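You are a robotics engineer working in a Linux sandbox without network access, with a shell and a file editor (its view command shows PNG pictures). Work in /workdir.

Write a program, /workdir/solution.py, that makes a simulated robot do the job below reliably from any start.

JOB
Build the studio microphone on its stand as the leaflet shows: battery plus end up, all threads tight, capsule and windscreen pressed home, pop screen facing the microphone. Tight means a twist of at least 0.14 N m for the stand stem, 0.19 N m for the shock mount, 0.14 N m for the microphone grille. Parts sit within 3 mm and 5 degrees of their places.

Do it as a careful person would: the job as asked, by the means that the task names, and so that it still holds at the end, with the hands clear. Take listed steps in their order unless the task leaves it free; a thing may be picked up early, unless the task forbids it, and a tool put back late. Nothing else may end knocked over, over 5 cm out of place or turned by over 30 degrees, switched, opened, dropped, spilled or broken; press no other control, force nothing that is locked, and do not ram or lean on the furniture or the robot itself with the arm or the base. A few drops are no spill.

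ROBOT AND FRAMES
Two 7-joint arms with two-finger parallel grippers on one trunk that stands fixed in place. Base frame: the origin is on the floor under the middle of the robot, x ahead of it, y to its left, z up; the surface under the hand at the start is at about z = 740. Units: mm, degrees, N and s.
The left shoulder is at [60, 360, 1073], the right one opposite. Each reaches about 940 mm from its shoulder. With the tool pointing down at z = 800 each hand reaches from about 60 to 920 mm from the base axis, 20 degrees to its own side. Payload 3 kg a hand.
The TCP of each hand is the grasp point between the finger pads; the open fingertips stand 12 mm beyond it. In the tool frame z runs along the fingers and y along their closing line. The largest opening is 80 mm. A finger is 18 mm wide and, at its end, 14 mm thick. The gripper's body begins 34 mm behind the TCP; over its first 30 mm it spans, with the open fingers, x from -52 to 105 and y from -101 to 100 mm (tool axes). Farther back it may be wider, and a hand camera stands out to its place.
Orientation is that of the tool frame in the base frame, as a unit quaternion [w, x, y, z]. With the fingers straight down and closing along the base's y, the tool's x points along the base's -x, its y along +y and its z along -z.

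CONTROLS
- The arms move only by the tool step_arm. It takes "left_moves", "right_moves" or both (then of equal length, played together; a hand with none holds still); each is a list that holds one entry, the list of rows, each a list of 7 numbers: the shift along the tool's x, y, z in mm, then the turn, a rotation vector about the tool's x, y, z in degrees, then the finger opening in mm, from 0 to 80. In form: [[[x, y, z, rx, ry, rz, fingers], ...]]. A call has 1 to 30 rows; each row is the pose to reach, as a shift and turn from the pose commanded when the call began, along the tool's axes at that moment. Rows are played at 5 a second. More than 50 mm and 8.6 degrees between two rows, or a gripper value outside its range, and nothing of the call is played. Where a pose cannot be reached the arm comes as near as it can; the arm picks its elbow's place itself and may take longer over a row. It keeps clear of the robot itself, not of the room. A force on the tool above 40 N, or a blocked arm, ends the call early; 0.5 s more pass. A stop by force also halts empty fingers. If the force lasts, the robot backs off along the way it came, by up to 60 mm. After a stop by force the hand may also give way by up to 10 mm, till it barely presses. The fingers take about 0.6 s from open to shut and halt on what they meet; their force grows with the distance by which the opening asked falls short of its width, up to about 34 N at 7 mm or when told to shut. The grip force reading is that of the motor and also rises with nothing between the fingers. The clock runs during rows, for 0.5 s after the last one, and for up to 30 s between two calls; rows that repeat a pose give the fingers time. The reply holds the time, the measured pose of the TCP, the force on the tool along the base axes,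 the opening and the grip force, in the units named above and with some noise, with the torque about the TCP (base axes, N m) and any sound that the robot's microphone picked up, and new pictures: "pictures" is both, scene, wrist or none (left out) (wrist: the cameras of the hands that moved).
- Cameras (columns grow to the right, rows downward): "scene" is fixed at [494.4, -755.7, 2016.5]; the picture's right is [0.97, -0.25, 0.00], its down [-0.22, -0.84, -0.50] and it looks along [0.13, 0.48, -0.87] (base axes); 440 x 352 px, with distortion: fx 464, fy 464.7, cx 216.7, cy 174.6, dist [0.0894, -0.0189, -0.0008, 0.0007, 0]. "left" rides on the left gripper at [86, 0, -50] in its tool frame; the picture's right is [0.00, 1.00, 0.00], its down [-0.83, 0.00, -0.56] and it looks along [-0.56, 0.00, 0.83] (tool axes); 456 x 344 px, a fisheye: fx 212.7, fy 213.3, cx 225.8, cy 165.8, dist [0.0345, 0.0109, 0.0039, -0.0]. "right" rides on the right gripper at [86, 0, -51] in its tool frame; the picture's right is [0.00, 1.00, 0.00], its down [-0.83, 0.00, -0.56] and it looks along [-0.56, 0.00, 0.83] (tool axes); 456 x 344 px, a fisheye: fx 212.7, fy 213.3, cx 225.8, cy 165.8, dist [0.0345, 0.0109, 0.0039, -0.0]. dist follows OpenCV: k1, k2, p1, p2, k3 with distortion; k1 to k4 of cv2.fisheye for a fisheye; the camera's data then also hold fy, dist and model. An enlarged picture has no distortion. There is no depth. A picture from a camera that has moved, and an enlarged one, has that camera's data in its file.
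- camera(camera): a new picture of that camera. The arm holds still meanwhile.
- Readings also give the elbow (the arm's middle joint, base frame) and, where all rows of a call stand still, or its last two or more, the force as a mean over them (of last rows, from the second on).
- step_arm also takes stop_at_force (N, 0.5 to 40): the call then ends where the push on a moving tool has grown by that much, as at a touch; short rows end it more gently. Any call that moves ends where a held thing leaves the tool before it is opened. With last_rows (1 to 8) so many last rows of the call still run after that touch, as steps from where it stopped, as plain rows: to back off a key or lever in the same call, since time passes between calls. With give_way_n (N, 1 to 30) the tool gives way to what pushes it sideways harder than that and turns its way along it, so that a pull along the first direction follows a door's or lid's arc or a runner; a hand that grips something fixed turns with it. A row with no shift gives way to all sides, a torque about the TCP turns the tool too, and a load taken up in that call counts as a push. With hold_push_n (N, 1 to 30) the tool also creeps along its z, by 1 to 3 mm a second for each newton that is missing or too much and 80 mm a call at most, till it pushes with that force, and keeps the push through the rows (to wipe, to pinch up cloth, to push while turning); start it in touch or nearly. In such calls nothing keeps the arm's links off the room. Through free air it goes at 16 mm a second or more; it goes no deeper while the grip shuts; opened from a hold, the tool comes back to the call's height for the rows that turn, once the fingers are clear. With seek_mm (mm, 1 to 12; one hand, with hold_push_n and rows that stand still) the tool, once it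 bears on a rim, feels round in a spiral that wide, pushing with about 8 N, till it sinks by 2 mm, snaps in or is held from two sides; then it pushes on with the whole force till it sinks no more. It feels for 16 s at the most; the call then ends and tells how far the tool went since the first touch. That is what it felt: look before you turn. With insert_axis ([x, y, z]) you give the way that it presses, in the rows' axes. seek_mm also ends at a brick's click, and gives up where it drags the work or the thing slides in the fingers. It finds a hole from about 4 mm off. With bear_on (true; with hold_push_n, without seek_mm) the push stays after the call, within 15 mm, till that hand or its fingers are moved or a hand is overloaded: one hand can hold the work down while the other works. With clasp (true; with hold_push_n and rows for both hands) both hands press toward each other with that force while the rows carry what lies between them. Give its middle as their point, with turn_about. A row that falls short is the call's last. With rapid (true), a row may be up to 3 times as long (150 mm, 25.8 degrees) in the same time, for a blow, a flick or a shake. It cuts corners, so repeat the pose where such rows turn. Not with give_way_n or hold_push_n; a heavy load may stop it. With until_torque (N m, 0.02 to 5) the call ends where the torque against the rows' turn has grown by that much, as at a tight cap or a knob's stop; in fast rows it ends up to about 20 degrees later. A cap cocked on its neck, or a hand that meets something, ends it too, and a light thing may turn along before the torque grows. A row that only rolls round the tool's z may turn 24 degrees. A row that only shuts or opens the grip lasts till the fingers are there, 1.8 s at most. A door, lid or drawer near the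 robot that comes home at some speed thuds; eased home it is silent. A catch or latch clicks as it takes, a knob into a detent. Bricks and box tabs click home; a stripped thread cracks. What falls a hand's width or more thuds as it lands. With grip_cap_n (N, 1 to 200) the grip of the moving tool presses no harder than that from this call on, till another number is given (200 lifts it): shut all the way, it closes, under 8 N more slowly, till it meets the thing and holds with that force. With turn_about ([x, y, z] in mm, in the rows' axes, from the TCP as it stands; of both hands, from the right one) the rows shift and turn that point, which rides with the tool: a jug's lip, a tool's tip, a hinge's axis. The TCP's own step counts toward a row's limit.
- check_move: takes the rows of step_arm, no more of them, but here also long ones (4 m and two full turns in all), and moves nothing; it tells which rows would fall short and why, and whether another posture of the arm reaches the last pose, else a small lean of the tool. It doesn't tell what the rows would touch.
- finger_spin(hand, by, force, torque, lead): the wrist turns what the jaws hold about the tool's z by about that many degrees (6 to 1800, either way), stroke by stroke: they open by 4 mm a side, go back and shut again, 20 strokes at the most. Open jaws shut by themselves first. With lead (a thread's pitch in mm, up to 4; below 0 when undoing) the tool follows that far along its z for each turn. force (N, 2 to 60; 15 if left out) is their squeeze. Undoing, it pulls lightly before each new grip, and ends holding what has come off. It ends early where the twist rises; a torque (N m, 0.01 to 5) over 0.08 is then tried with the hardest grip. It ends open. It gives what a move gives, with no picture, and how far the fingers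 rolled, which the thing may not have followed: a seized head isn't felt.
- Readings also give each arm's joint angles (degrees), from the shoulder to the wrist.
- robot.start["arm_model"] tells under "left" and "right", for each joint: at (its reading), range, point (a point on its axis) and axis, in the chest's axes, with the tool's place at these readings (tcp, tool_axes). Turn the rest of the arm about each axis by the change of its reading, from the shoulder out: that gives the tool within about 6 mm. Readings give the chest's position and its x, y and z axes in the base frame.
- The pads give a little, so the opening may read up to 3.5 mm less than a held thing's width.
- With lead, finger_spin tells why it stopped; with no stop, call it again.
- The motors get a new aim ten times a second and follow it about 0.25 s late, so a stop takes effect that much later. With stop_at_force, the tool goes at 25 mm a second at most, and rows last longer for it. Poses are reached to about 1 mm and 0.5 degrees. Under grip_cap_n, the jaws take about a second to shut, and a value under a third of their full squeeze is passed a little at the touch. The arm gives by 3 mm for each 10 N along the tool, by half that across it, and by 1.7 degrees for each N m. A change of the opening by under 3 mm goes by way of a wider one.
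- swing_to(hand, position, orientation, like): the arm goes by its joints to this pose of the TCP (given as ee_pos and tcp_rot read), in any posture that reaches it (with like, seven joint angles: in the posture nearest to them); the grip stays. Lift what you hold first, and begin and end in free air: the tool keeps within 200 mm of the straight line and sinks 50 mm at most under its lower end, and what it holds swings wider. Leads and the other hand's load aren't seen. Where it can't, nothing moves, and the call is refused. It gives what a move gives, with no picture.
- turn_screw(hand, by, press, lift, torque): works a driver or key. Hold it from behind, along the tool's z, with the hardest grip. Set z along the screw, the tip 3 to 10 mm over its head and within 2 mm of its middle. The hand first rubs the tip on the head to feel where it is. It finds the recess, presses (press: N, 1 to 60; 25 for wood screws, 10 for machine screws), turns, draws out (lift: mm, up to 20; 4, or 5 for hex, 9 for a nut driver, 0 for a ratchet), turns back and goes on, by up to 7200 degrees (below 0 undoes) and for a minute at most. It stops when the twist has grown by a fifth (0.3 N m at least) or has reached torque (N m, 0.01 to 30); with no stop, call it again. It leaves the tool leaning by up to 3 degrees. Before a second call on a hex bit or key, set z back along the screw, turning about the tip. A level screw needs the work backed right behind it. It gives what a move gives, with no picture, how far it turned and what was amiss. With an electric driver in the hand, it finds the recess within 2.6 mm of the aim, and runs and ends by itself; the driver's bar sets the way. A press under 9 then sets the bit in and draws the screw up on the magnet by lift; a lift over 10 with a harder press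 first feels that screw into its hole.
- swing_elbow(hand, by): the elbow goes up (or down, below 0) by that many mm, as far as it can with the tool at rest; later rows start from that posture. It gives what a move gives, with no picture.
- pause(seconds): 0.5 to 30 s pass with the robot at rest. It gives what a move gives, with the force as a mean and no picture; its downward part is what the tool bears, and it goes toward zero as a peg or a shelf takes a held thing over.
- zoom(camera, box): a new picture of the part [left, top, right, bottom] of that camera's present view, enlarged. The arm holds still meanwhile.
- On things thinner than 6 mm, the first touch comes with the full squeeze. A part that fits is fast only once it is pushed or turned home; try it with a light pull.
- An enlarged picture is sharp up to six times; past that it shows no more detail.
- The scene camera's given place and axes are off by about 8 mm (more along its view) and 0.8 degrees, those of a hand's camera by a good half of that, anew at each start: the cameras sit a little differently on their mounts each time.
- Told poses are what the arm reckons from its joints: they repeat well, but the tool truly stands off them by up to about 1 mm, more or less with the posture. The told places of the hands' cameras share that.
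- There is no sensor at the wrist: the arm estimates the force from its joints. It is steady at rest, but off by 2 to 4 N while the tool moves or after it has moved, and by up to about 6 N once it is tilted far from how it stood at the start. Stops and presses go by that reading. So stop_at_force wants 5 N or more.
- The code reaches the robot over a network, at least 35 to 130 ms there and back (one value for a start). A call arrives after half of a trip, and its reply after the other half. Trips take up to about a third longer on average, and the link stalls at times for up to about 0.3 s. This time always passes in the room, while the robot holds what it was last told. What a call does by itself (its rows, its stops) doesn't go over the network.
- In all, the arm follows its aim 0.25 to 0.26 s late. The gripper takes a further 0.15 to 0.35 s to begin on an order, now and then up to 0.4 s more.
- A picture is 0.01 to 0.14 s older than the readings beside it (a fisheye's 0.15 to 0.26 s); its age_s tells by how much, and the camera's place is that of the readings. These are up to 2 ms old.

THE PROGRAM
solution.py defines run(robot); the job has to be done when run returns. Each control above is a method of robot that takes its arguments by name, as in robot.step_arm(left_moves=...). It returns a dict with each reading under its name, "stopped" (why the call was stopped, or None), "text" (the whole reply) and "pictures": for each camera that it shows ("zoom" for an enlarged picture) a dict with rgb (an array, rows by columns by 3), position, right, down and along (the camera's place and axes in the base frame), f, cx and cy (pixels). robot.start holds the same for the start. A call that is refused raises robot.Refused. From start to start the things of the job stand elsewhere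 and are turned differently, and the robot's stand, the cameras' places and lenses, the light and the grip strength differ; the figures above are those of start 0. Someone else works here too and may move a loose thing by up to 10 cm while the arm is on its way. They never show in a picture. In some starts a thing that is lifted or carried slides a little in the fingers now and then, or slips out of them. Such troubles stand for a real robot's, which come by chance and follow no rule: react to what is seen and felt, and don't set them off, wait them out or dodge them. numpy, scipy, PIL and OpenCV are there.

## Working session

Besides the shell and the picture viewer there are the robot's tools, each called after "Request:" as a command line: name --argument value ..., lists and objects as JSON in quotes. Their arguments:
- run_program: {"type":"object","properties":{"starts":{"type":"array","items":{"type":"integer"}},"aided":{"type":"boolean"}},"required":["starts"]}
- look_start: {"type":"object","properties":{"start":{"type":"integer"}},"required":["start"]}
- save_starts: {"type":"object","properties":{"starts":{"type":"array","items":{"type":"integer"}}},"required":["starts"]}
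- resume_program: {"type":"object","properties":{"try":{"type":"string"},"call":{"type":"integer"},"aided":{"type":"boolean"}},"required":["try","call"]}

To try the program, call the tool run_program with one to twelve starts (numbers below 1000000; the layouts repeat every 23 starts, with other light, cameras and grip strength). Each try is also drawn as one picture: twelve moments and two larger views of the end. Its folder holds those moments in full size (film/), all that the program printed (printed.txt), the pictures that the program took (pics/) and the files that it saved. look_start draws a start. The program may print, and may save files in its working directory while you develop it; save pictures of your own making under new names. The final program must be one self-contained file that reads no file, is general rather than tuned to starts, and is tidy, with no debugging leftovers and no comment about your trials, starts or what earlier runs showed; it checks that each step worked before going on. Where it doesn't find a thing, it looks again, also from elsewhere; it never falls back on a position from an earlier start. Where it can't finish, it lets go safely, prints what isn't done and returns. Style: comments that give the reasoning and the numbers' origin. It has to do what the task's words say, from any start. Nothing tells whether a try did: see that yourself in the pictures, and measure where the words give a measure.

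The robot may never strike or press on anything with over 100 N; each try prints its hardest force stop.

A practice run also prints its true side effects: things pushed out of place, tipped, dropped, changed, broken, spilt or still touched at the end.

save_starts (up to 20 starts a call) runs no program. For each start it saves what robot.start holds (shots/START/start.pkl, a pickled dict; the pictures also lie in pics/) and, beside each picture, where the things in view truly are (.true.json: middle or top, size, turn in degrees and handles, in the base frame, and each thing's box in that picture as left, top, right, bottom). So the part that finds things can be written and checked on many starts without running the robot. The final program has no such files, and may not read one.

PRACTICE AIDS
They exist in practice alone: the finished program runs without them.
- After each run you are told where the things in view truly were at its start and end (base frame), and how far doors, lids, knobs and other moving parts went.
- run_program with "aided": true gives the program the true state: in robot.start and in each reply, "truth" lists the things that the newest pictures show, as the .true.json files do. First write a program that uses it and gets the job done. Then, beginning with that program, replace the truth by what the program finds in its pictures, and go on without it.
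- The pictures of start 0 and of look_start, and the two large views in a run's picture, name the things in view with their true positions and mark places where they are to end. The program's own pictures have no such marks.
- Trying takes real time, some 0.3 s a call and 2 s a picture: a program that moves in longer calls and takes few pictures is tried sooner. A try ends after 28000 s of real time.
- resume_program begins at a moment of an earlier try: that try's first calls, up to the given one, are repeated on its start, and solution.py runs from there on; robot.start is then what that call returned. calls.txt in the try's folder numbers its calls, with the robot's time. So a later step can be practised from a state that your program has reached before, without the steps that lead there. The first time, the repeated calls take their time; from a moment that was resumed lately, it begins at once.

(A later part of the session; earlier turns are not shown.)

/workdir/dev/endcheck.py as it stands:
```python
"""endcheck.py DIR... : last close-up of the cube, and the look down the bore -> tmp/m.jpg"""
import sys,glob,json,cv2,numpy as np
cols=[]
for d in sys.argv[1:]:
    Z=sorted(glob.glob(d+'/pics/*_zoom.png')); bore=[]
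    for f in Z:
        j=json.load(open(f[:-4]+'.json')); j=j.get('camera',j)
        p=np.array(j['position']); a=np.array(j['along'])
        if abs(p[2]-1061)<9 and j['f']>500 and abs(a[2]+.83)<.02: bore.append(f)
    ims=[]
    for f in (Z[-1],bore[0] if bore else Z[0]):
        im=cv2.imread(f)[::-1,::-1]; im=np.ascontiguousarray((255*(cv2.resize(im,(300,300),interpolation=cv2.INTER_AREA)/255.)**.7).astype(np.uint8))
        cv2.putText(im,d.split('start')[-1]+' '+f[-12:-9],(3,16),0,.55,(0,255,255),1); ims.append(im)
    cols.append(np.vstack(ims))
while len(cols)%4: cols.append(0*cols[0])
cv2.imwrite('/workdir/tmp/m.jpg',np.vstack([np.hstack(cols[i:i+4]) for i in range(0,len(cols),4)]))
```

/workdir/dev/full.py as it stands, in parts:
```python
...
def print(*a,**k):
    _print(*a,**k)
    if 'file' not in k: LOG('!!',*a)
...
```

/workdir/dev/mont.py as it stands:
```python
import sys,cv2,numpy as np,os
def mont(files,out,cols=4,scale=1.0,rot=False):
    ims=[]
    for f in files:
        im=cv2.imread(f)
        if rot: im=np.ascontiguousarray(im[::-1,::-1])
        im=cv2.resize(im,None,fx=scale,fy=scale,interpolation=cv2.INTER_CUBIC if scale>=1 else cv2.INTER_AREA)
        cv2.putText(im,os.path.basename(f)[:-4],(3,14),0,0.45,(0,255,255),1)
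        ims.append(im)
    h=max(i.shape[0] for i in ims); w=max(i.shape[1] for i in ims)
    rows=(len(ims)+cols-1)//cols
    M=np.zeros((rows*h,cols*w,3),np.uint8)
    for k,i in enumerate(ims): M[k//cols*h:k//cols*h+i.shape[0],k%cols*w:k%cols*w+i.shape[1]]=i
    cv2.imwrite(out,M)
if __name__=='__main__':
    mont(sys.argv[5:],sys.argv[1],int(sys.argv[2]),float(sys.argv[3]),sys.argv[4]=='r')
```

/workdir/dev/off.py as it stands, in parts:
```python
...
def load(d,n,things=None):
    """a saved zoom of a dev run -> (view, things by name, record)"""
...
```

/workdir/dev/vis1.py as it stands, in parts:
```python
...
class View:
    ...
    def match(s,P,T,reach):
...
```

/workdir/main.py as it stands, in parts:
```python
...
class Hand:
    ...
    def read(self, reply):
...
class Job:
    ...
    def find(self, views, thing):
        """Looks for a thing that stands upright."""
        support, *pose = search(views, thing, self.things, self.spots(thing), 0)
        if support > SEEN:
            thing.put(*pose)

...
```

View /workdir/tmp/m.jpg

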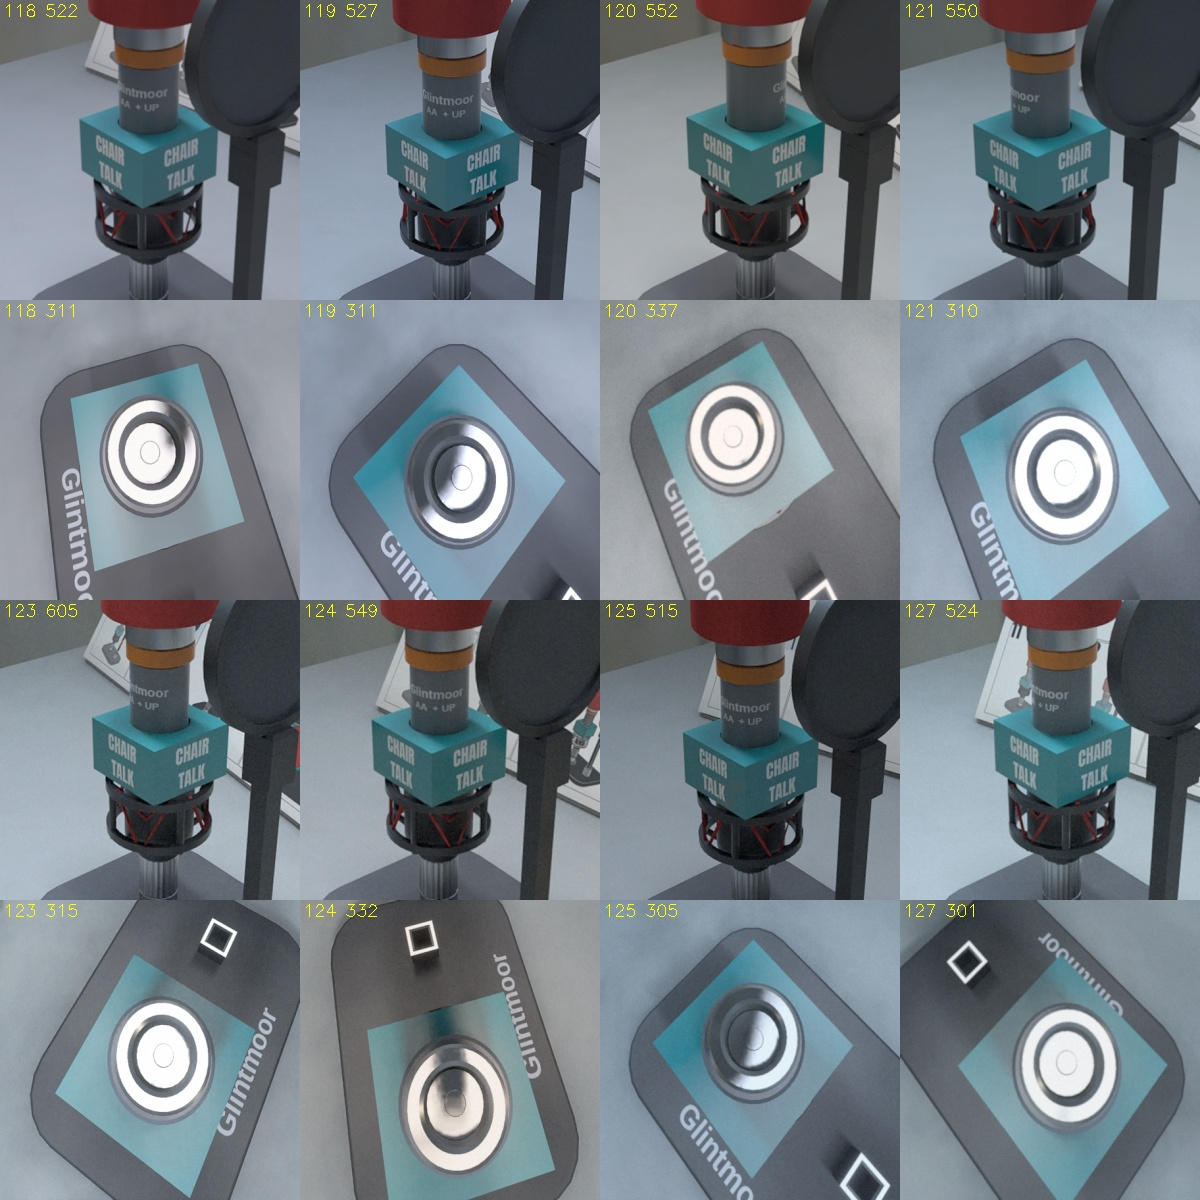

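```bash
cd /workdir && cmp solution.py runs/042_start120/solution.py
```

```text
(no output)
```

Request:
run_program --starts '[122,128,130,131,133,134,136,137]'

```text
start 122: the program ran to its end; ended at 1125 s after 492 calls; force stops 0; side effects: none; picture: runs/043_start122/film.png
truly, at the start (base frame, mm): microphone body middle [711.0, -73.0, 797.0], turned -142.0 degrees; name cube middle [749.0, 411.0, 755.0], turned 29.0 degrees; green battery middle [582.0, -15.0, 765.0], turned 17.0 degrees; orange channel ring middle [565.0, 379.0, 744.0], turned 20.0 degrees; square post middle [744.0, -215.0, 819.0], turned -83.0 degrees; pop screen middle [721.0, -276.0, 824.0], turned -83.0 degrees; stand stem middle [569.0, 144.0, 765.0], turned -116.0 degrees; shock mount middle [593.0, 79.0, 765.0], turned -177.0 degrees; microphone capsule middle [875.0, -3.0, 756.0], turned 52.0 degrees; microphone grille middle [726.0, 269.0, 765.0], turned -131.0 degrees; red windscreen middle [596.0, 263.0, 767.0], turned -70.0 degrees; microphone parts stand middle [706.0, -214.0, 764.0], turned -83.0 degrees; clear tube middle [780.0, -425.0, 815.0], turned -90.0 degrees; brass collar middle [680.0, -465.0, 749.0], turned -90.0 degrees; microphone stand base middle [740.0, 75.0, 760.0], turned -90.0 degrees; striped drum middle [785.0, -515.0, 799.0], turned -90.0 degrees
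truly, at the end (base frame, mm): microphone body middle [740.0, 100.0, 875.0], turned -146.0 degrees; name cube middle [740.0, 100.0, 865.0], turned 0.0 degrees; green battery middle [740.0, 100.0, 898.0], turned 11.0 degrees; orange channel ring middle [741.0, 100.0, 920.0], turned 0.0 degrees; square post middle [744.0, -215.0, 819.0], turned -83.0 degrees; pop screen middle [721.0, -276.0, 824.0], turned -83.0 degrees; stand stem middle [740.0, 100.0, 786.0], turned -115.0 degrees; shock mount middle [740.0, 100.0, 825.0], turned 173.0 degrees; microphone capsule middle [949.0, 15.0, 752.0], turned 103.0 degrees; microphone grille middle [726.0, 269.0, 765.0], turned -131.0 degrees; red windscreen middle [596.0, 263.0, 767.0], turned -70.0 degrees; top bush middle [680.0, -565.0, 748.0], turned -90.0 degrees; brass collar middle [680.0, -465.0, 749.0], turned -90.0 degrees
setback: the capsule is not where it was
in place: stem
in place: shock mount
in place: body
in place: name cube
in place: battery
in place: ring
setback: no hand can take the capsule where it is
setback: no hand can take the capsule where it is
setback: no hand can take the capsule where it is
setback: no hand can take the capsule where it is
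setback: no hand can take the capsule where it is
setback: no hand can take the capsule where it is
not done: capsule, grille, windscreen, post, pop screen

start 128: the program ran to its end; ended at 938 s after 459 calls; force stops 0; side effects: none; picture: runs/043_start128/film.png
truly, at the start (base frame, mm): microphone body middle [766.0, -112.0, 797.0], turned 112.0 degrees; name cube middle [868.0, 255.0, 755.0], turned -40.0 degrees; green battery middle [649.0, -99.0, 765.0], turned 173.0 degrees; orange channel ring middle [719.0, 381.0, 744.0], turned 17.0 degrees; square post middle [748.0, -255.0, 819.0], turned -103.0 degrees; pop screen middle [706.0, -305.0, 824.0], turned -103.0 degrees; stand stem middle [673.0, 135.0, 765.0], turned -148.0 degrees; shock mount middle [781.0, 219.0, 765.0], turned 169.0 degrees; microphone capsule middle [686.0, 64.0, 756.0], turned 55.0 degrees; microphone grille middle [658.0, 345.0, 765.0], turned 8.0 degrees; red windscreen middle [680.0, 250.0, 767.0], turned -38.0 degrees; microphone parts stand middle [712.0, -241.0, 764.0], turned -103.0 degrees; microphone stand base middle [790.0, 25.0, 760.0], turned -90.0 degrees; clear tube middle [830.0, -475.0, 815.0], turned -90.0 degrees; brass collar middle [730.0, -515.0, 749.0], turned -90.0 degrees; striped drum middle [835.0, -565.0, 799.0], turned -90.0 degrees
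truly, at the end (base frame, mm): microphone body middle [789.0, 50.0, 875.0], turned 101.0 degrees; name cube middle [789.0, 50.0, 865.0], turned -90.0 degrees; green battery middle [789.0, 50.0, 898.0], turned 171.0 degrees; orange channel ring middle [790.0, 50.0, 920.0], turned -8.0 degrees; square post middle [790.0, -25.0, 826.0], turned 0.0 degrees; pop screen middle [790.0, -25.0, 931.0], turned -90.0 degrees; stand stem middle [789.0, 50.0, 786.0], turned -152.0 degrees; shock mount middle [789.0, 50.0, 825.0], turned 144.0 degrees; microphone capsule middle [790.0, 50.0, 941.0], turned 24.0 degrees; microphone grille middle [790.0, 50.0, 950.0], turned -98.0 degrees; red windscreen middle [790.0, 50.0, 965.0], turned -66.0 degrees
in place: stem
in place: shock mount
in place: body
in place: name cube
in place: battery
in place: ring
in place: capsule
in place: grille
in place: windscreen
in place: post
in place: pop screen

start 130: the program ran to its end; ended at 960 s after 505 calls; force stops 0; side effects: none; picture: runs/043_start130/film.png
truly, at the start (base frame, mm): microphone body middle [600.0, 15.0, 797.0], turned -91.0 degrees; name cube middle [614.0, 282.0, 755.0], turned 101.0 degrees; green battery middle [644.0, 50.0, 765.0], turned 83.0 degrees; orange channel ring middle [795.0, 556.0, 744.0], turned 86.0 degrees; square post middle [850.0, -39.0, 819.0], turned -85.0 degrees; pop screen middle [826.0, -100.0, 824.0], turned -85.0 degrees; stand stem middle [662.0, 341.0, 765.0], turned -177.0 degrees; shock mount middle [785.0, 348.0, 765.0], turned 114.0 degrees; microphone capsule middle [688.0, -189.0, 756.0], turned -161.0 degrees; microphone grille middle [647.0, 457.0, 765.0], turned 142.0 degrees; red windscreen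 middle [601.0, 163.0, 767.0], turned -137.0 degrees; clear tube middle [780.0, -325.0, 815.0], turned -90.0 degrees; brass collar middle [680.0, -365.0, 749.0], turned -90.0 degrees; striped drum middle [785.0, -415.0, 799.0], turned -90.0 degrees; top bush middle [680.0, -465.0, 748.0], turned -90.0 degrees; microphone stand base middle [740.0, 175.0, 760.0], turned -90.0 degrees
truly, at the end (base frame, mm): microphone body middle [740.0, 200.0, 875.0], turned -109.0 degrees; name cube middle [740.0, 200.0, 865.0], turned 91.0 degrees; green battery middle [740.0, 200.0, 898.0], turned 67.0 degrees; orange channel ring middle [741.0, 200.0, 920.0], turned -31.0 degrees; square post middle [740.0, 125.0, 826.0], turned 0.0 degrees; pop screen middle [740.0, 125.0, 931.0], turned -90.0 degrees; stand stem middle [740.0, 200.0, 786.0], turned 88.0 degrees; shock mount middle [740.0, 200.0, 825.0], turned 54.0 degrees; microphone capsule middle [740.0, 200.0, 941.0], turned -143.0 degrees; microphone grille middle [740.0, 200.0, 950.0], turned 85.0 degrees; red windscreen middle [740.0, 200.0, 965.0], turned -158.0 degrees; top bush middle [680.0, -465.0, 748.0], turned -90.0 degrees
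in place: stem
in place: shock mount
in place: body
in place: name cube
in place: battery
in place: ring
in place: capsule
in place: grille
in place: windscreen
in place: post
in place: pop screen

start 131: the program ran to its end; ended at 971 s after 479 calls; force stops 0; side effects: none; picture: runs/043_start131/film.png
truly, at the start (base frame, mm): microphone body middle [624.0, -296.0, 797.0], turned -34.0 degrees; name cube middle [755.0, 232.0, 755.0], turned -151.0 degrees; green battery middle [771.0, -215.0, 774.0], turned 157.0 degrees; orange channel ring middle [576.0, 412.0, 744.0], turned -103.0 degrees; square post middle [793.0, -285.0, 819.0], turned -98.0 degrees; pop screen middle [756.0, -338.0, 824.0], turned -98.0 degrees; stand stem middle [840.0, 113.0, 765.0], turned 70.0 degrees; shock mount middle [601.0, 197.0, 765.0], turned -141.0 degrees; microphone capsule middle [633.0, -191.0, 756.0], turned -151.0 degrees; microphone grille middle [651.0, 431.0, 765.0], turned -25.0 degrees; red windscreen middle [664.0, 304.0, 767.0], turned 146.0 degrees; microphone stand base middle [740.0, 25.0, 760.0], turned -90.0 degrees; microphone parts stand middle [756.0, -274.0, 764.0], turned -98.0 degrees; brass collar middle [680.0, -515.0, 749.0], turned -90.0 degrees; clear tube middle [780.0, -475.0, 815.0], turned -90.0 degrees; microphone leaflet middle [1013.0, 171.0, 873.0], turned -93.0 degrees
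truly, at the end (base frame, mm): microphone body middle [740.0, 50.0, 875.0], turned 2.0 degrees; name cube middle [740.0, 50.0, 865.0], turned -90.0 degrees; green battery middle [739.0, 50.0, 898.0], turned -142.0 degrees; orange channel ring middle [739.0, 50.0, 920.0], turned -151.0 degrees; square post middle [740.0, -25.0, 826.0], turned 0.0 degrees; pop screen middle [740.0, -25.0, 931.0], turned -90.0 degrees; stand stem middle [740.0, 50.0, 786.0], turned 44.0 degrees; shock mount middle [740.0, 50.0, 825.0], turned -146.0 degrees; microphone capsule middle [740.0, 50.0, 941.0], turned -126.0 degrees; microphone grille middle [740.0, 50.0, 950.0], turned -138.0 degrees; red windscreen middle [740.0, 50.0, 965.0], turned 103.0 degrees; brass collar middle [680.0, -515.0, 749.0], turned -90.0 degrees; top bush middle [680.0, -615.0, 748.0], turned -90.0 degrees
in place: stem
in place: shock mount
in place: body
in place: name cube
in place: battery
in place: ring
in place: capsule
in place: grille
in place: windscreen
in place: post
in place: pop screen

start 133: the program ran to its end; ended at 909 s after 479 calls; force stops 0; side effects: none; picture: runs/043_start133/film.png
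truly, at the start (base frame, mm): microphone body middle [839.0, -80.0, 797.0], turned -179.0 degrees; name cube middle [707.0, 120.0, 755.0], turned -173.0 degrees; green battery middle [632.0, -129.0, 765.0], turned -172.0 degrees; orange channel ring middle [682.0, 214.0, 744.0], turned -1.0 degrees; square post middle [714.0, -296.0, 819.0], turned -102.0 degrees; pop screen middle [673.0, -347.0, 824.0], turned -102.0 degrees; stand stem middle [585.0, 366.0, 765.0], turned 73.0 degrees; shock mount middle [693.0, 385.0, 765.0], turned -69.0 degrees; microphone capsule middle [838.0, -279.0, 756.0], turned 19.0 degrees; microphone grille middle [614.0, 111.0, 765.0], turned -27.0 degrees; red windscreen middle [827.0, 297.0, 767.0], turned -144.0 degrees; microphone parts stand middle [678.0, -283.0, 764.0], turned -102.0 degrees; microphone stand base middle [740.0, -25.0, 760.0], turned -90.0 degrees
truly, at the end (base frame, mm): microphone body middle [740.0, 0.0, 875.0], turned -162.0 degrees; name cube middle [740.0, -1.0, 865.0], turned -92.0 degrees; green battery middle [740.0, 0.0, 898.0], turned -173.0 degrees; orange channel ring middle [740.0, 0.0, 920.0], turned -53.0 degrees; square post middle [740.0, -76.0, 826.0], turned 0.0 degrees; pop screen middle [741.0, -76.0, 931.0], turned -90.0 degrees; stand stem middle [740.0, 0.0, 786.0], turned 34.0 degrees; shock mount middle [740.0, 0.0, 825.0], turned -179.0 degrees; microphone capsule middle [740.0, 0.0, 941.0], turned 72.0 degrees; microphone grille middle [740.0, 0.0, 950.0], turned -29.0 degrees; red windscreen middle [740.0, 0.0, 965.0], turned -179.0 degrees; brass collar middle [680.0, -565.0, 749.0], turned -90.0 degrees
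in place: stem
in place: shock mount
in place: body
in place: name cube
in place: battery
in place: ring
in place: capsule
in place: grille
in place: windscreen
in place: post
in place: pop screen

start 134: the program ran to its end; ended at 994 s after 509 calls; force stops 0; side effects: none; picture: runs/043_start134/film.png
truly, at the start (base frame, mm): microphone body middle [597.0, -42.0, 797.0], turned -46.0 degrees; name cube middle [885.0, 393.0, 755.0], turned -167.0 degrees; green battery middle [591.0, 120.0, 765.0], turned 123.0 degrees; orange channel ring middle [869.0, 186.0, 744.0], turned -175.0 degrees; square post middle [781.0, -194.0, 819.0], turned -66.0 degrees; pop screen middle [777.0, -259.0, 824.0], turned -66.0 degrees; stand stem middle [617.0, -98.0, 765.0], turned 157.0 degrees; shock mount middle [740.0, 162.0, 765.0], turned 105.0 degrees; microphone capsule middle [619.0, -284.0, 756.0], turned -73.0 degrees; microphone grille middle [654.0, 196.0, 765.0], turned 168.0 degrees; red windscreen middle [579.0, 269.0, 767.0], turned 101.0 degrees; microphone parts stand middle [744.0, -203.0, 764.0], turned -66.0 degrees; microphone stand base middle [740.0, 25.0, 760.0], turned -90.0 degrees; clear tube middle [780.0, -475.0, 815.0], turned -90.0 degrees; brass collar middle [680.0, -515.0, 749.0], turned -90.0 degrees; striped drum middle [785.0, -565.0, 799.0], turned -90.0 degrees
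truly, at the end (base frame, mm): microphone body middle [740.0, 50.0, 875.0], turned -55.0 degrees; name cube middle [740.0, 50.0, 865.0], turned 180.0 degrees; green battery middle [740.0, 50.0, 898.0], turned 104.0 degrees; orange channel ring middle [740.0, 50.0, 920.0], turned 136.0 degrees; square post middle [740.0, -25.0, 826.0], turned 0.0 degrees; pop screen middle [740.0, -25.0, 931.0], turned -90.0 degrees; stand stem middle [740.0, 50.0, 786.0], turned 156.0 degrees; shock mount middle [740.0, 50.0, 825.0], turned 80.0 degrees; microphone capsule middle [740.0, 50.0, 941.0], turned -81.0 degrees; microphone grille middle [740.0, 50.0, 950.0], turned 140.0 degrees; red windscreen middle [740.0, 50.0, 965.0], turned 71.0 degrees; brass collar middle [680.0, -515.0, 749.0], turned -90.0 degrees; top bush middle [680.0, -615.0, 748.0], turned -90.0 degrees
setback: the left hand falls short of its goal
in place: stem
in place: shock mount
in place: body
in place: name cube
in place: battery
in place: ring
in place: capsule
in place: grille
in place: windscreen
in place: post
in place: pop screen

start 136: the program ran to its end; ended at 938 s after 464 calls; force stops 0; side effects: none; picture: runs/043_start136/film.png
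truly, at the start (base frame, mm): microphone body middle [599.0, -275.0, 797.0], turned 3.0 degrees; name cube middle [828.0, 253.0, 755.0], turned 144.0 degrees; green battery middle [859.0, -218.0, 765.0], turned 98.0 degrees; orange channel ring middle [730.0, 218.0, 744.0], turned 140.0 degrees; square post middle [752.0, -223.0, 819.0], turned -78.0 degrees; pop screen middle [734.0, -286.0, 824.0], turned -78.0 degrees; stand stem middle [750.0, 454.0, 765.0], turned -108.0 degrees; shock mount middle [604.0, 241.0, 765.0], turned 3.0 degrees; microphone capsule middle [624.0, 55.0, 756.0], turned -83.0 degrees; microphone grille middle [635.0, 421.0, 765.0], turned 40.0 degrees; red windscreen middle [765.0, 375.0, 767.0], turned -27.0 degrees; microphone parts stand middle [714.0, -225.0, 764.0], turned -78.0 degrees; clear tube middle [780.0, -425.0, 815.0], turned -90.0 degrees; brass collar middle [680.0, -465.0, 749.0], turned -90.0 degrees; microphone stand base middle [740.0, 75.0, 760.0], turned -90.0 degrees; striped drum middle [785.0, -515.0, 799.0], turned -90.0 degrees
truly, at the end (base frame, mm): microphone body middle [739.0, 100.0, 875.0], turned 85.0 degrees; name cube middle [740.0, 100.0, 865.0], turned 178.0 degrees; green battery middle [740.0, 100.0, 898.0], turned 154.0 degrees; orange channel ring middle [739.0, 99.0, 920.0], turned 151.0 degrees; square post middle [740.0, 25.0, 826.0], turned 0.0 degrees; pop screen middle [741.0, 25.0, 931.0], turned -90.0 degrees; stand stem middle [740.0, 100.0, 786.0], turned 142.0 degrees; shock mount middle [740.0, 100.0, 825.0], turned -27.0 degrees; microphone capsule middle [739.0, 100.0, 941.0], turned -112.0 degrees; microphone grille middle [739.0, 100.0, 950.0], turned -9.0 degrees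; red windscreen middle [739.0, 100.0, 965.0], turned -67.0 degrees; top bush middle [680.0, -565.0, 748.0], turned -90.0 degrees; brass collar middle [680.0, -465.0, 749.0], turned -90.0 degrees
in place: stem
in place: shock mount
in place: body
in place: name cube
in place: battery
in place: ring
in place: capsule
in place: grille
in place: windscreen
in place: post
in place: pop screen

start 137: the program ran to its end; ended at 1329 s after 653 calls; force stops 0; side effects: none; picture: runs/043_start137/film.png
truly, at the start (base frame, mm): microphone body middle [903.0, -174.0, 797.0], turned 156.0 degrees; name cube middle [677.0, 264.0, 755.0], turned -6.0 degrees; green battery middle [652.0, -259.0, 774.0], turned -39.0 degrees; orange channel ring middle [666.0, 348.0, 744.0], turned -172.0 degrees; square post middle [679.0, -274.0, 819.0], turned -94.0 degrees; pop screen middle [645.0, -330.0, 824.0], turned -94.0 degrees; stand stem middle [585.0, 199.0, 765.0], turned 128.0 degrees; shock mount middle [754.0, 155.0, 765.0], turned -82.0 degrees; microphone capsule middle [845.0, -234.0, 756.0], turned 50.0 degrees; microphone grille middle [582.0, 72.0, 765.0], turned 44.0 degrees; red windscreen middle [797.0, 289.0, 767.0], turned 85.0 degrees; microphone parts stand middle [642.0, -265.0, 764.0], turned -94.0 degrees; microphone stand base middle [740.0, -25.0, 760.0], turned -90.0 degrees; clear tube middle [780.0, -525.0, 815.0], turned -90.0 degrees; brass collar middle [680.0, -565.0, 749.0], turned -90.0 degrees
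truly, at the end (base frame, mm): microphone body middle [740.0, 0.0, 875.0], turned 174.0 degrees; name cube middle [739.0, 0.0, 865.0], turned -1.0 degrees; green battery middle [739.0, -1.0, 898.0], turned -50.0 degrees; orange channel ring middle [739.0, 0.0, 920.0], turned 85.0 degrees; square post middle [740.0, -76.0, 826.0], turned 0.0 degrees; pop screen middle [740.0, -75.0, 931.0], turned -90.0 degrees; stand stem middle [739.0, 0.0, 786.0], turned 122.0 degrees; shock mount middle [739.0, 0.0, 825.0], turned -108.0 degrees; microphone capsule middle [740.0, 0.0, 941.0], turned 69.0 degrees; microphone grille middle [740.0, 0.0, 950.0], turned 33.0 degrees; red windscreen middle [740.0, 0.0, 965.0], turned 50.0 degrees; brass collar middle [680.0, -565.0, 749.0], turned -90.0 degrees
setback: the fingers shut to 0.0 mm, not 22
setback: the fingers shut to 0.0 mm, not 22
setback: the fingers shut to 0.0 mm, not 22
setback: the fingers shut to 0.0 mm, not 22
setback: the stem is not where it was
in place: stem
in place: shock mount
in place: body
in place: name cube
in place: battery
setback: the ring is not where it was
in place: ring
in place: capsule
in place: grille
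in place: windscreen
in place: post
in place: pop screen
```

```bash
cd /workdir; python3 - <<'EOF'
import glob,json
for f in sorted(glob.glob('runs/043_start122/pics/*_zoom.json'))[20:48]:
    j=json.load(open(f)); print(f[-13:-10],j['position'],j['along'],j['f'])
EOF
sed -n 44,100p runs/043_start122/calls.txt | tr '\n' ';'
```

```text
051 [721.9, -35.8, 985.6] [-0.2139, 0.5178, -0.8284] 497.8
054 [773.7, 61.0, 984.9] [-0.5471, -0.119, -0.8286] 424.3
064 [878.0, -3.9, 988.7] [-0.0037, -0.0006, -1.0] 260.2
066 [877.2, -5.3, 895.5] [0.0002, 0.0029, -1.0] 1008.4
073 [534.4, 469.2, 1150.8] [0.5614, -0.0036, -0.8276] 384.3
075 [534.7, 290.3, 1150.2] [0.5634, 0.0026, -0.8263] 383.2
077 [533.3, 109.5, 1150.9] [0.5634, 0.0019, -0.8263] 384.5
080 [533.1, -69.1, 1150.5] [0.5632, -0.0027, -0.8263] 384.7
084 [533.7, -469.0, 1148.9] [0.5609, -0.0017, -0.8279] 383.6
086 [533.7, -288.7, 1151.2] [0.5613, -0.0022, -0.8276] 385.1
088 [533.2, -108.7, 1150.7] [0.5656, 0.0018, -0.8247] 384.3
090 [532.8, 71.4, 1148.8] [0.5656, 0.0017, -0.8247] 383.4
097 [665.4, 18.0, 949.1] [0.5625, -0.0026, -0.8268] 1077.8
099 [698.5, 113.5, 948.0] [0.5267, -0.201, -0.826] 1056.0
101 [737.1, 208.9, 929.0] [0.4206, -0.3777, -0.825] 1011.0
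105 [503.2, 198.1, 869.8] [0.4341, -0.3631, -0.8245] 746.0
110 [503.6, 197.7, 851.1] [0.4353, -0.3524, -0.8285] 359.4
114 [673.9, 154.9, 872.0] [0.4313, -0.3636, -0.8257] 484.3
115 [494.5, -189.6, 1041.3] [0.4553, 0.5454, -0.7037] 1198.3
117 [675.8, 153.8, 857.0] [0.4315, -0.3639, -0.8255] 446.4
118 [494.4, -189.8, 1041.3] [0.4555, 0.5453, -0.7037] 1207.6
124 [674.3, 154.5, 890.2] [0.4355, -0.3662, -0.8224] 533.4
125 [494.4, -189.8, 1041.3] [0.4554, 0.5453, -0.7038] 1209.5
129 [660.4, 129.5, 882.1] [0.5245, -0.2004, -0.8276] 496.5
161 [659.2, 130.3, 890.7] [0.5248, -0.2, -0.8274] 331.8
162 [659.3, 130.5, 890.8] [0.5249, -0.2004, -0.8272] 533.8
187 [659.0, 129.4, 891.3] [0.5283, -0.1961, -0.826] 329.4
188 [659.0, 129.3, 891.2] [0.5284, -0.1958, -0.826] 533.8
44 81.4 s zoom;45 88.6 s step_arm;46 89.4 s step_arm;47 90.8 s swing_to;48 122.5 s step_arm;49 129.2 s step_arm;50 130.0 s step_arm;51 130.1 s zoom;52 131.9 s step_arm;53 131.9 s zoom;54 133.2 s step_arm;55 134.7 s step_arm;56 141.4 s step_arm;57 142.6 s step_arm;58 144.7 s step_arm;59 144.8 s zoom;60 146.8 s step_arm;61 146.8 s zoom;62 148.8 s step_arm;63 148.9 s zoom;64 150.9 s step_arm;65 150.9 s zoom;66 156.6 s step_arm;67 158.9 s step_arm;68 159.0 s zoom;69 160.9 s step_arm;70 161.0 s zoom;71 163.0 s step_arm;72 163.1 s zoom;73 165.0 s step_arm;74 165.1 s zoom;75 170.8 s step_arm;76 171.7 s step_arm;77 184.9 s step_arm;78 190.2 s step_arm;79 190.3 s zoom;80 191.9 s step_arm;81 192.0 s zoom;82 193.7 s step_arm;83 193.8 s zoom;84 225.0 s step_arm;85 227.8 s step_arm;86 227.9 s zoom;87 229.0 s step_arm;88 231.5 s step_arm;89 232.7 s step_arm;90 234.3 s step_arm;91 234.3 s zoom;92 237.4 s step_arm;93 241.6 s step_arm;94 241.7 s zoom;95 241.8 s zoom;96 244.2 s step_arm;97 244.2 s zoom;98 244.3 s zoom;99 246.1 s step_arm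;100 248.3 s step_arm;
```

```bash
cd /workdir && python3 dev/mont.py tmp/m.jpg 5 0.55 r $(ls runs/043_start122/pics/*_zoom.png | sed -n '21,40p')
```

```text
(no output)
```

View /workdir/tmp/m.jpg

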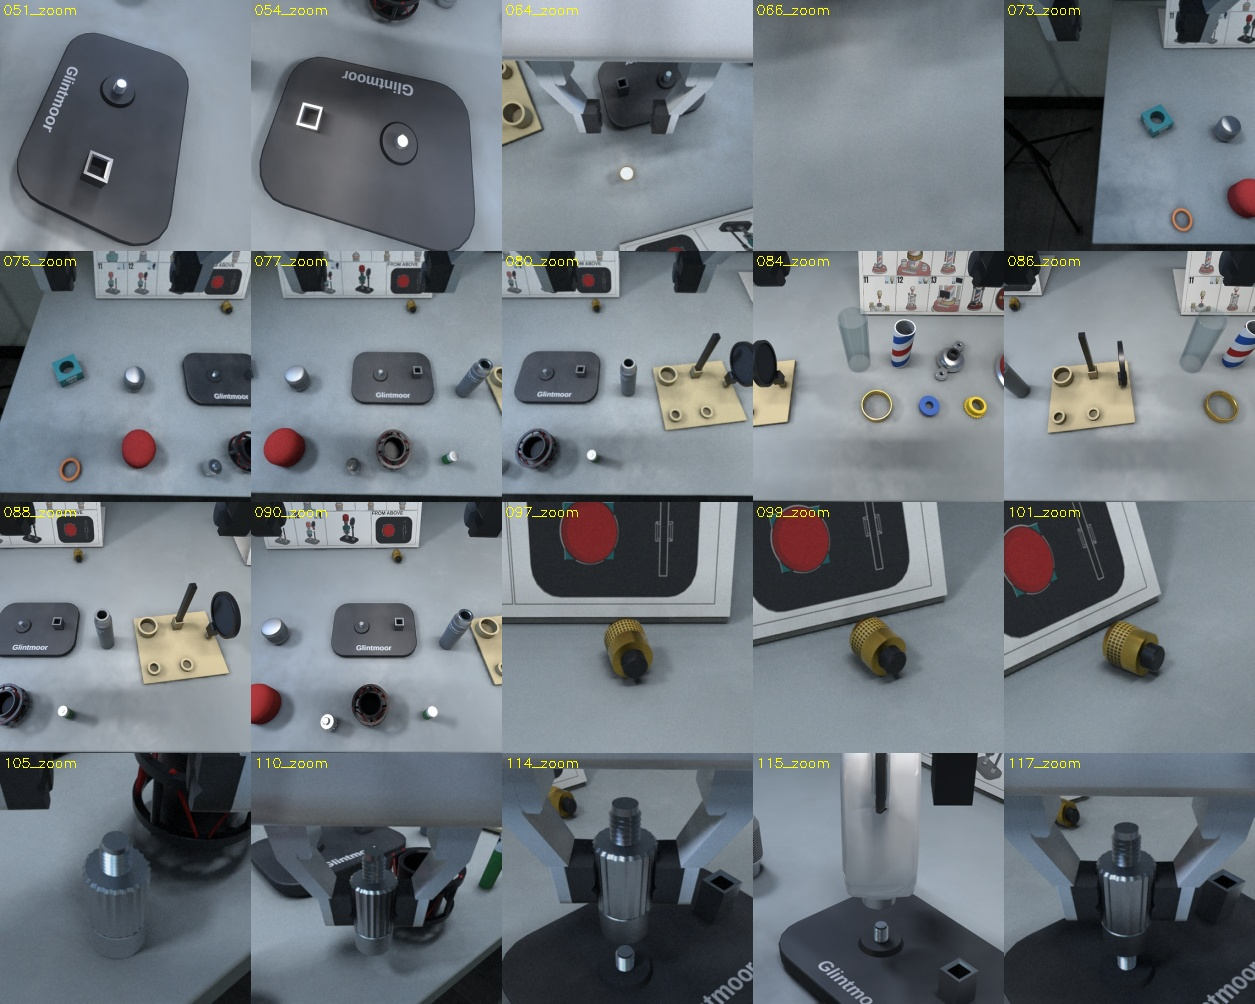

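```bash
cd /workdir && python3 - <<'EOF'
import glob,json
Z=sorted(glob.glob('runs/043_start137/pics/*_zoom.json'))
for i,f in enumerate(Z[20:85]):
    j=json.load(open(f)); print(i+21,f[-13:-10],j['position'],j['along'],j['f']) if j['position'][2]<1100 else 0
EOF
python3 dev/mont.py tmp/m.jpg 4 0.68 r $(python3 - <<'EOF'
import glob,json
Z=sorted(glob.glob('runs/043_start137/pics/*_zoom.json'))
print(*[f[:-5]+'.png' for f in Z[3:7]]+[f[:-5]+'.png' for f in Z[22:85] if json.load(open(f))['position'][2]<1100][:12])
EOF
)
```

```text
21 053 [712.7, -136.5, 985.0] [-0.1603, 0.5404, -0.826] 499.1
22 056 [774.0, -44.0, 984.5] [-0.5568, -0.0543, -0.8288] 425.5
23 065 [522.0, 109.2, 869.3] [0.3623, 0.436, -0.8239] 747.4
32 100 [520.5, 110.4, 869.3] [0.3587, 0.4317, -0.8276] 748.1
41 134 [518.0, 111.7, 869.1] [0.3621, 0.4332, -0.8254] 748.1
50 166 [521.5, 110.1, 869.1] [0.3595, 0.4325, -0.8269] 749.5
59 200 [520.8, 111.1, 869.8] [0.3633, 0.431, -0.826] 751.7
68 227 [490.6, 50.4, 933.6] [0.2928, 0.477, -0.8286] 704.9
69 230 [415.5, 252.1, 921.9] [0.5389, -0.1694, -0.8252] 673.4
70 232 [635.6, 368.1, 921.7] [-0.1635, -0.5335, -0.8298] 669.9
71 238 [525.0, 136.3, 869.6] [0.3932, 0.4014, -0.8272] 749.5
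72 244 [525.2, 135.8, 848.8] [0.4016, 0.3989, -0.8244] 358.8
73 247 [672.6, -57.5, 870.4] [0.4342, 0.3636, -0.8241] 484.8
74 248 [492.4, 292.1, 1040.0] [0.4512, -0.5393, -0.7112] 1191.1
75 250 [674.3, -57.2, 855.3] [0.4276, 0.3607, -0.8289] 448.7
76 251 [492.3, 292.3, 1040.1] [0.4512, -0.5391, -0.7113] 1198.3
77 256 [675.7, -57.1, 889.3] [0.4283, 0.3609, -0.8285] 529.8
78 257 [492.3, 292.2, 1040.1] [0.4511, -0.5392, -0.7113] 1202.0
79 262 [664.3, -42.4, 880.6] [0.495, 0.264, -0.8278] 495.3
80 292 [663.6, -42.3, 888.6] [0.4976, 0.2612, -0.8271] 297.2
81 293 [663.5, -42.1, 888.7] [0.4979, 0.2609, -0.827] 529.0
82 309 [663.8, -42.3, 889.2] [0.4992, 0.2638, -0.8254] 297.4
83 310 [663.8, -42.3, 889.2] [0.4994, 0.2634, -0.8254] 532.3
84 314 [670.8, 177.3, 884.5] [0.542, -0.1437, -0.828] 674.0
85 320 [670.6, 177.7, 864.2] [0.5428, -0.1476, -0.8268] 306.9
```

View /workdir/tmp/m.jpg

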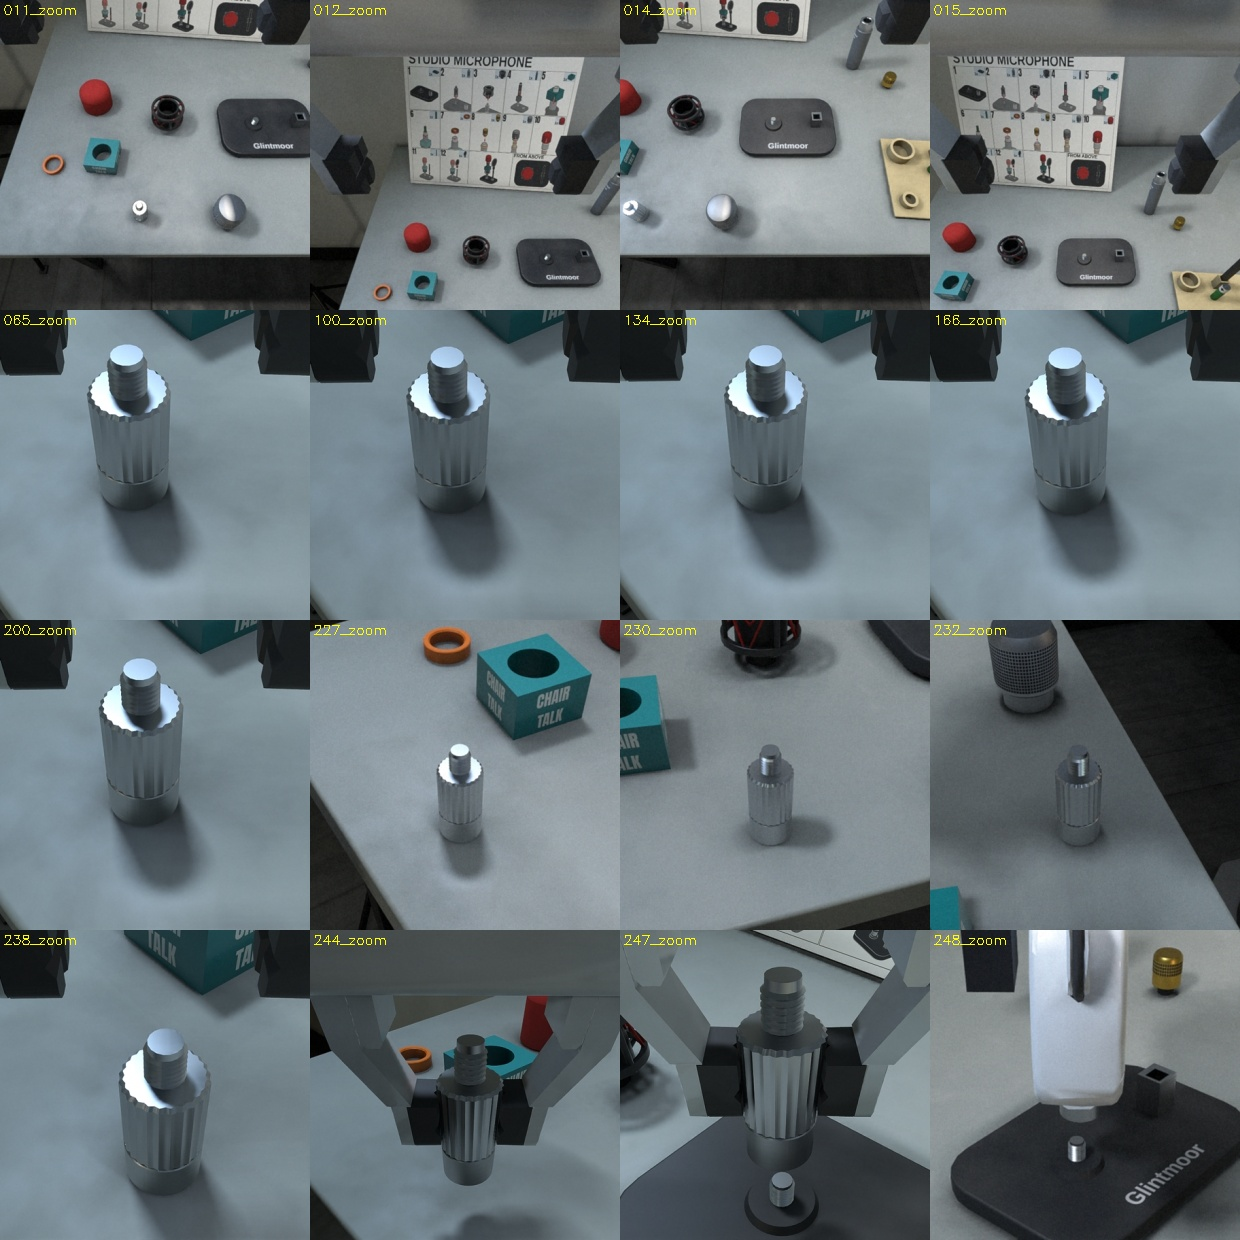

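```bash
cd /workdir && python3 - <<'EOF'
import glob,re
for f in sorted(glob.glob('runs/0[34]*/log.txt')):
    L=open(f).read().split('\n'); first={}
    for i,l in enumerate(L):
        m=re.match(r'   # ([a-z ]+) (\[.*?\]|None) yaw \S+ lean \S+ true (.*)',l)
        if m: first.setdefault(m[1],m[3])
        m=re.match(r'!! setback: the (.*) is not where it was',l)
        if m:
            nx=next((x for x in L[i:] if x.startswith('   # '+m[1]+' ') and ' lean ' in x),'')
            print(f.split('/')[1],m[1],'|',first.get(m[1]),'->',nx[nx.find('true'):])
EOF
```

```text
033_start1 grille | [691.0, 292.0] z740.0 yaw 63.0 tilt 0 -> true [655.0, 244.0] z740.0 yaw 64.0 tilt 0
036_start17 name cube | [687.0, 368.0] z740.0 yaw 139.0 tilt 0 -> true [702.0, 314.0] z740.0 yaw 129.0 tilt 0
036_start20 name cube | [833.0, 426.0] z740.0 yaw 116.0 tilt 0 -> true [806.0, 489.0] z740.0 yaw 115.0 tilt 0
036_start4 windscreen | [605.0, 65.0] z740.0 yaw -136.0 tilt 0 -> true [636.0, 123.0] z740.0 yaw -137.0 tilt 0
036_start5 shock mount | [699.0, 159.0] z740.0 yaw -169.0 tilt 0 -> true [715.0, 127.0] z721.0 yaw -152.0 tilt 43
036_start5 shock mount | [699.0, 159.0] z740.0 yaw -169.0 tilt 0 -> true [715.0, 127.0] z721.0 yaw -152.0 tilt 43
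036_start5 shock mount | [699.0, 159.0] z740.0 yaw -169.0 tilt 0 -> true [715.0, 127.0] z721.0 yaw -152.0 tilt 43
036_start5 shock mount | [699.0, 159.0] z740.0 yaw -169.0 tilt 0 -> true [715.0, 127.0] z721.0 yaw -152.0 tilt 43
036_start5 shock mount | [699.0, 159.0] z740.0 yaw -169.0 tilt 0 -> 
037_start10 windscreen | [609.0, 72.0, 767.0] z740.0 yaw -106.0 tilt 0 -> true [606.0, 164.0, 767.0] z740.0 yaw -108.0 tilt 0
038_start10 post | [740.0, -196.0, 819.0] z749.0 yaw -90.0 tilt 0 -> true [636.0, 12.0, 755.0] z740.0 yaw -89.0 tilt 82
038_start13 name cube | [868.0, 255.0, 755.0] z740.0 yaw -40.0 tilt 0 -> true [848.0, 308.0, 755.0] z740.0 yaw -44.0 tilt 0
038_start16 name cube | [755.0, 232.0, 755.0] z740.0 yaw -151.0 tilt 0 -> true [846.0, 194.0, 755.0] z740.0 yaw -159.0 tilt 0
038_start20 grille | [683.0, 368.0, 765.0] z740.0 yaw 106.0 tilt 0 -> true [715.0, 413.0, 765.0] z740.0 yaw 110.0 tilt 0
038_start5 capsule | [670.0, -386.0, 756.0] z740.0 yaw 170.0 tilt 0 -> true [609.0, -346.0, 752.0] z736.0 yaw -123.0 tilt 90
039_start11 grille | [897.0, 80.0, 765.0] z740.0 yaw 108.0 tilt 0 -> true [453.0, -88.0, 21.0] z-8.0 yaw 127.0 tilt 90
039_start14 name cube | [898.0, 238.0, 755.0] z740.0 yaw -117.0 tilt 0 -> true [883.0, 337.0, 755.0] z740.0 yaw -112.0 tilt 0
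039_start19 grille | [654.0, 196.0, 765.0] z740.0 yaw 168.0 tilt 0 -> true [705.0, 141.0, 765.0] z740.0 yaw 168.0 tilt 0
039_start8 capsule | [841.0, -29.0, 756.0] z740.0 yaw -63.0 tilt 0 -> true [582.0, 10.0, 752.0] z738.0 yaw 174.0 tilt 90
040_start76 name cube | [749.0, 411.0, 755.0] z740.0 yaw 29.0 tilt 0 -> true [806.0, 339.0, 755.0] z740.0 yaw 20.0 tilt 0
041_start112 shock mount | [625.0, -31.0, 765.0] z740.0 yaw 88.0 tilt 0 -> true [606.0, 24.0, 765.0] z740.0 yaw 88.0 tilt 0
041_start99 capsule | [875.0, -3.0, 756.0] z740.0 yaw 52.0 tilt 0 -> true [875.0, -3.0, 756.0] z740.0 yaw 52.0 tilt 0
```

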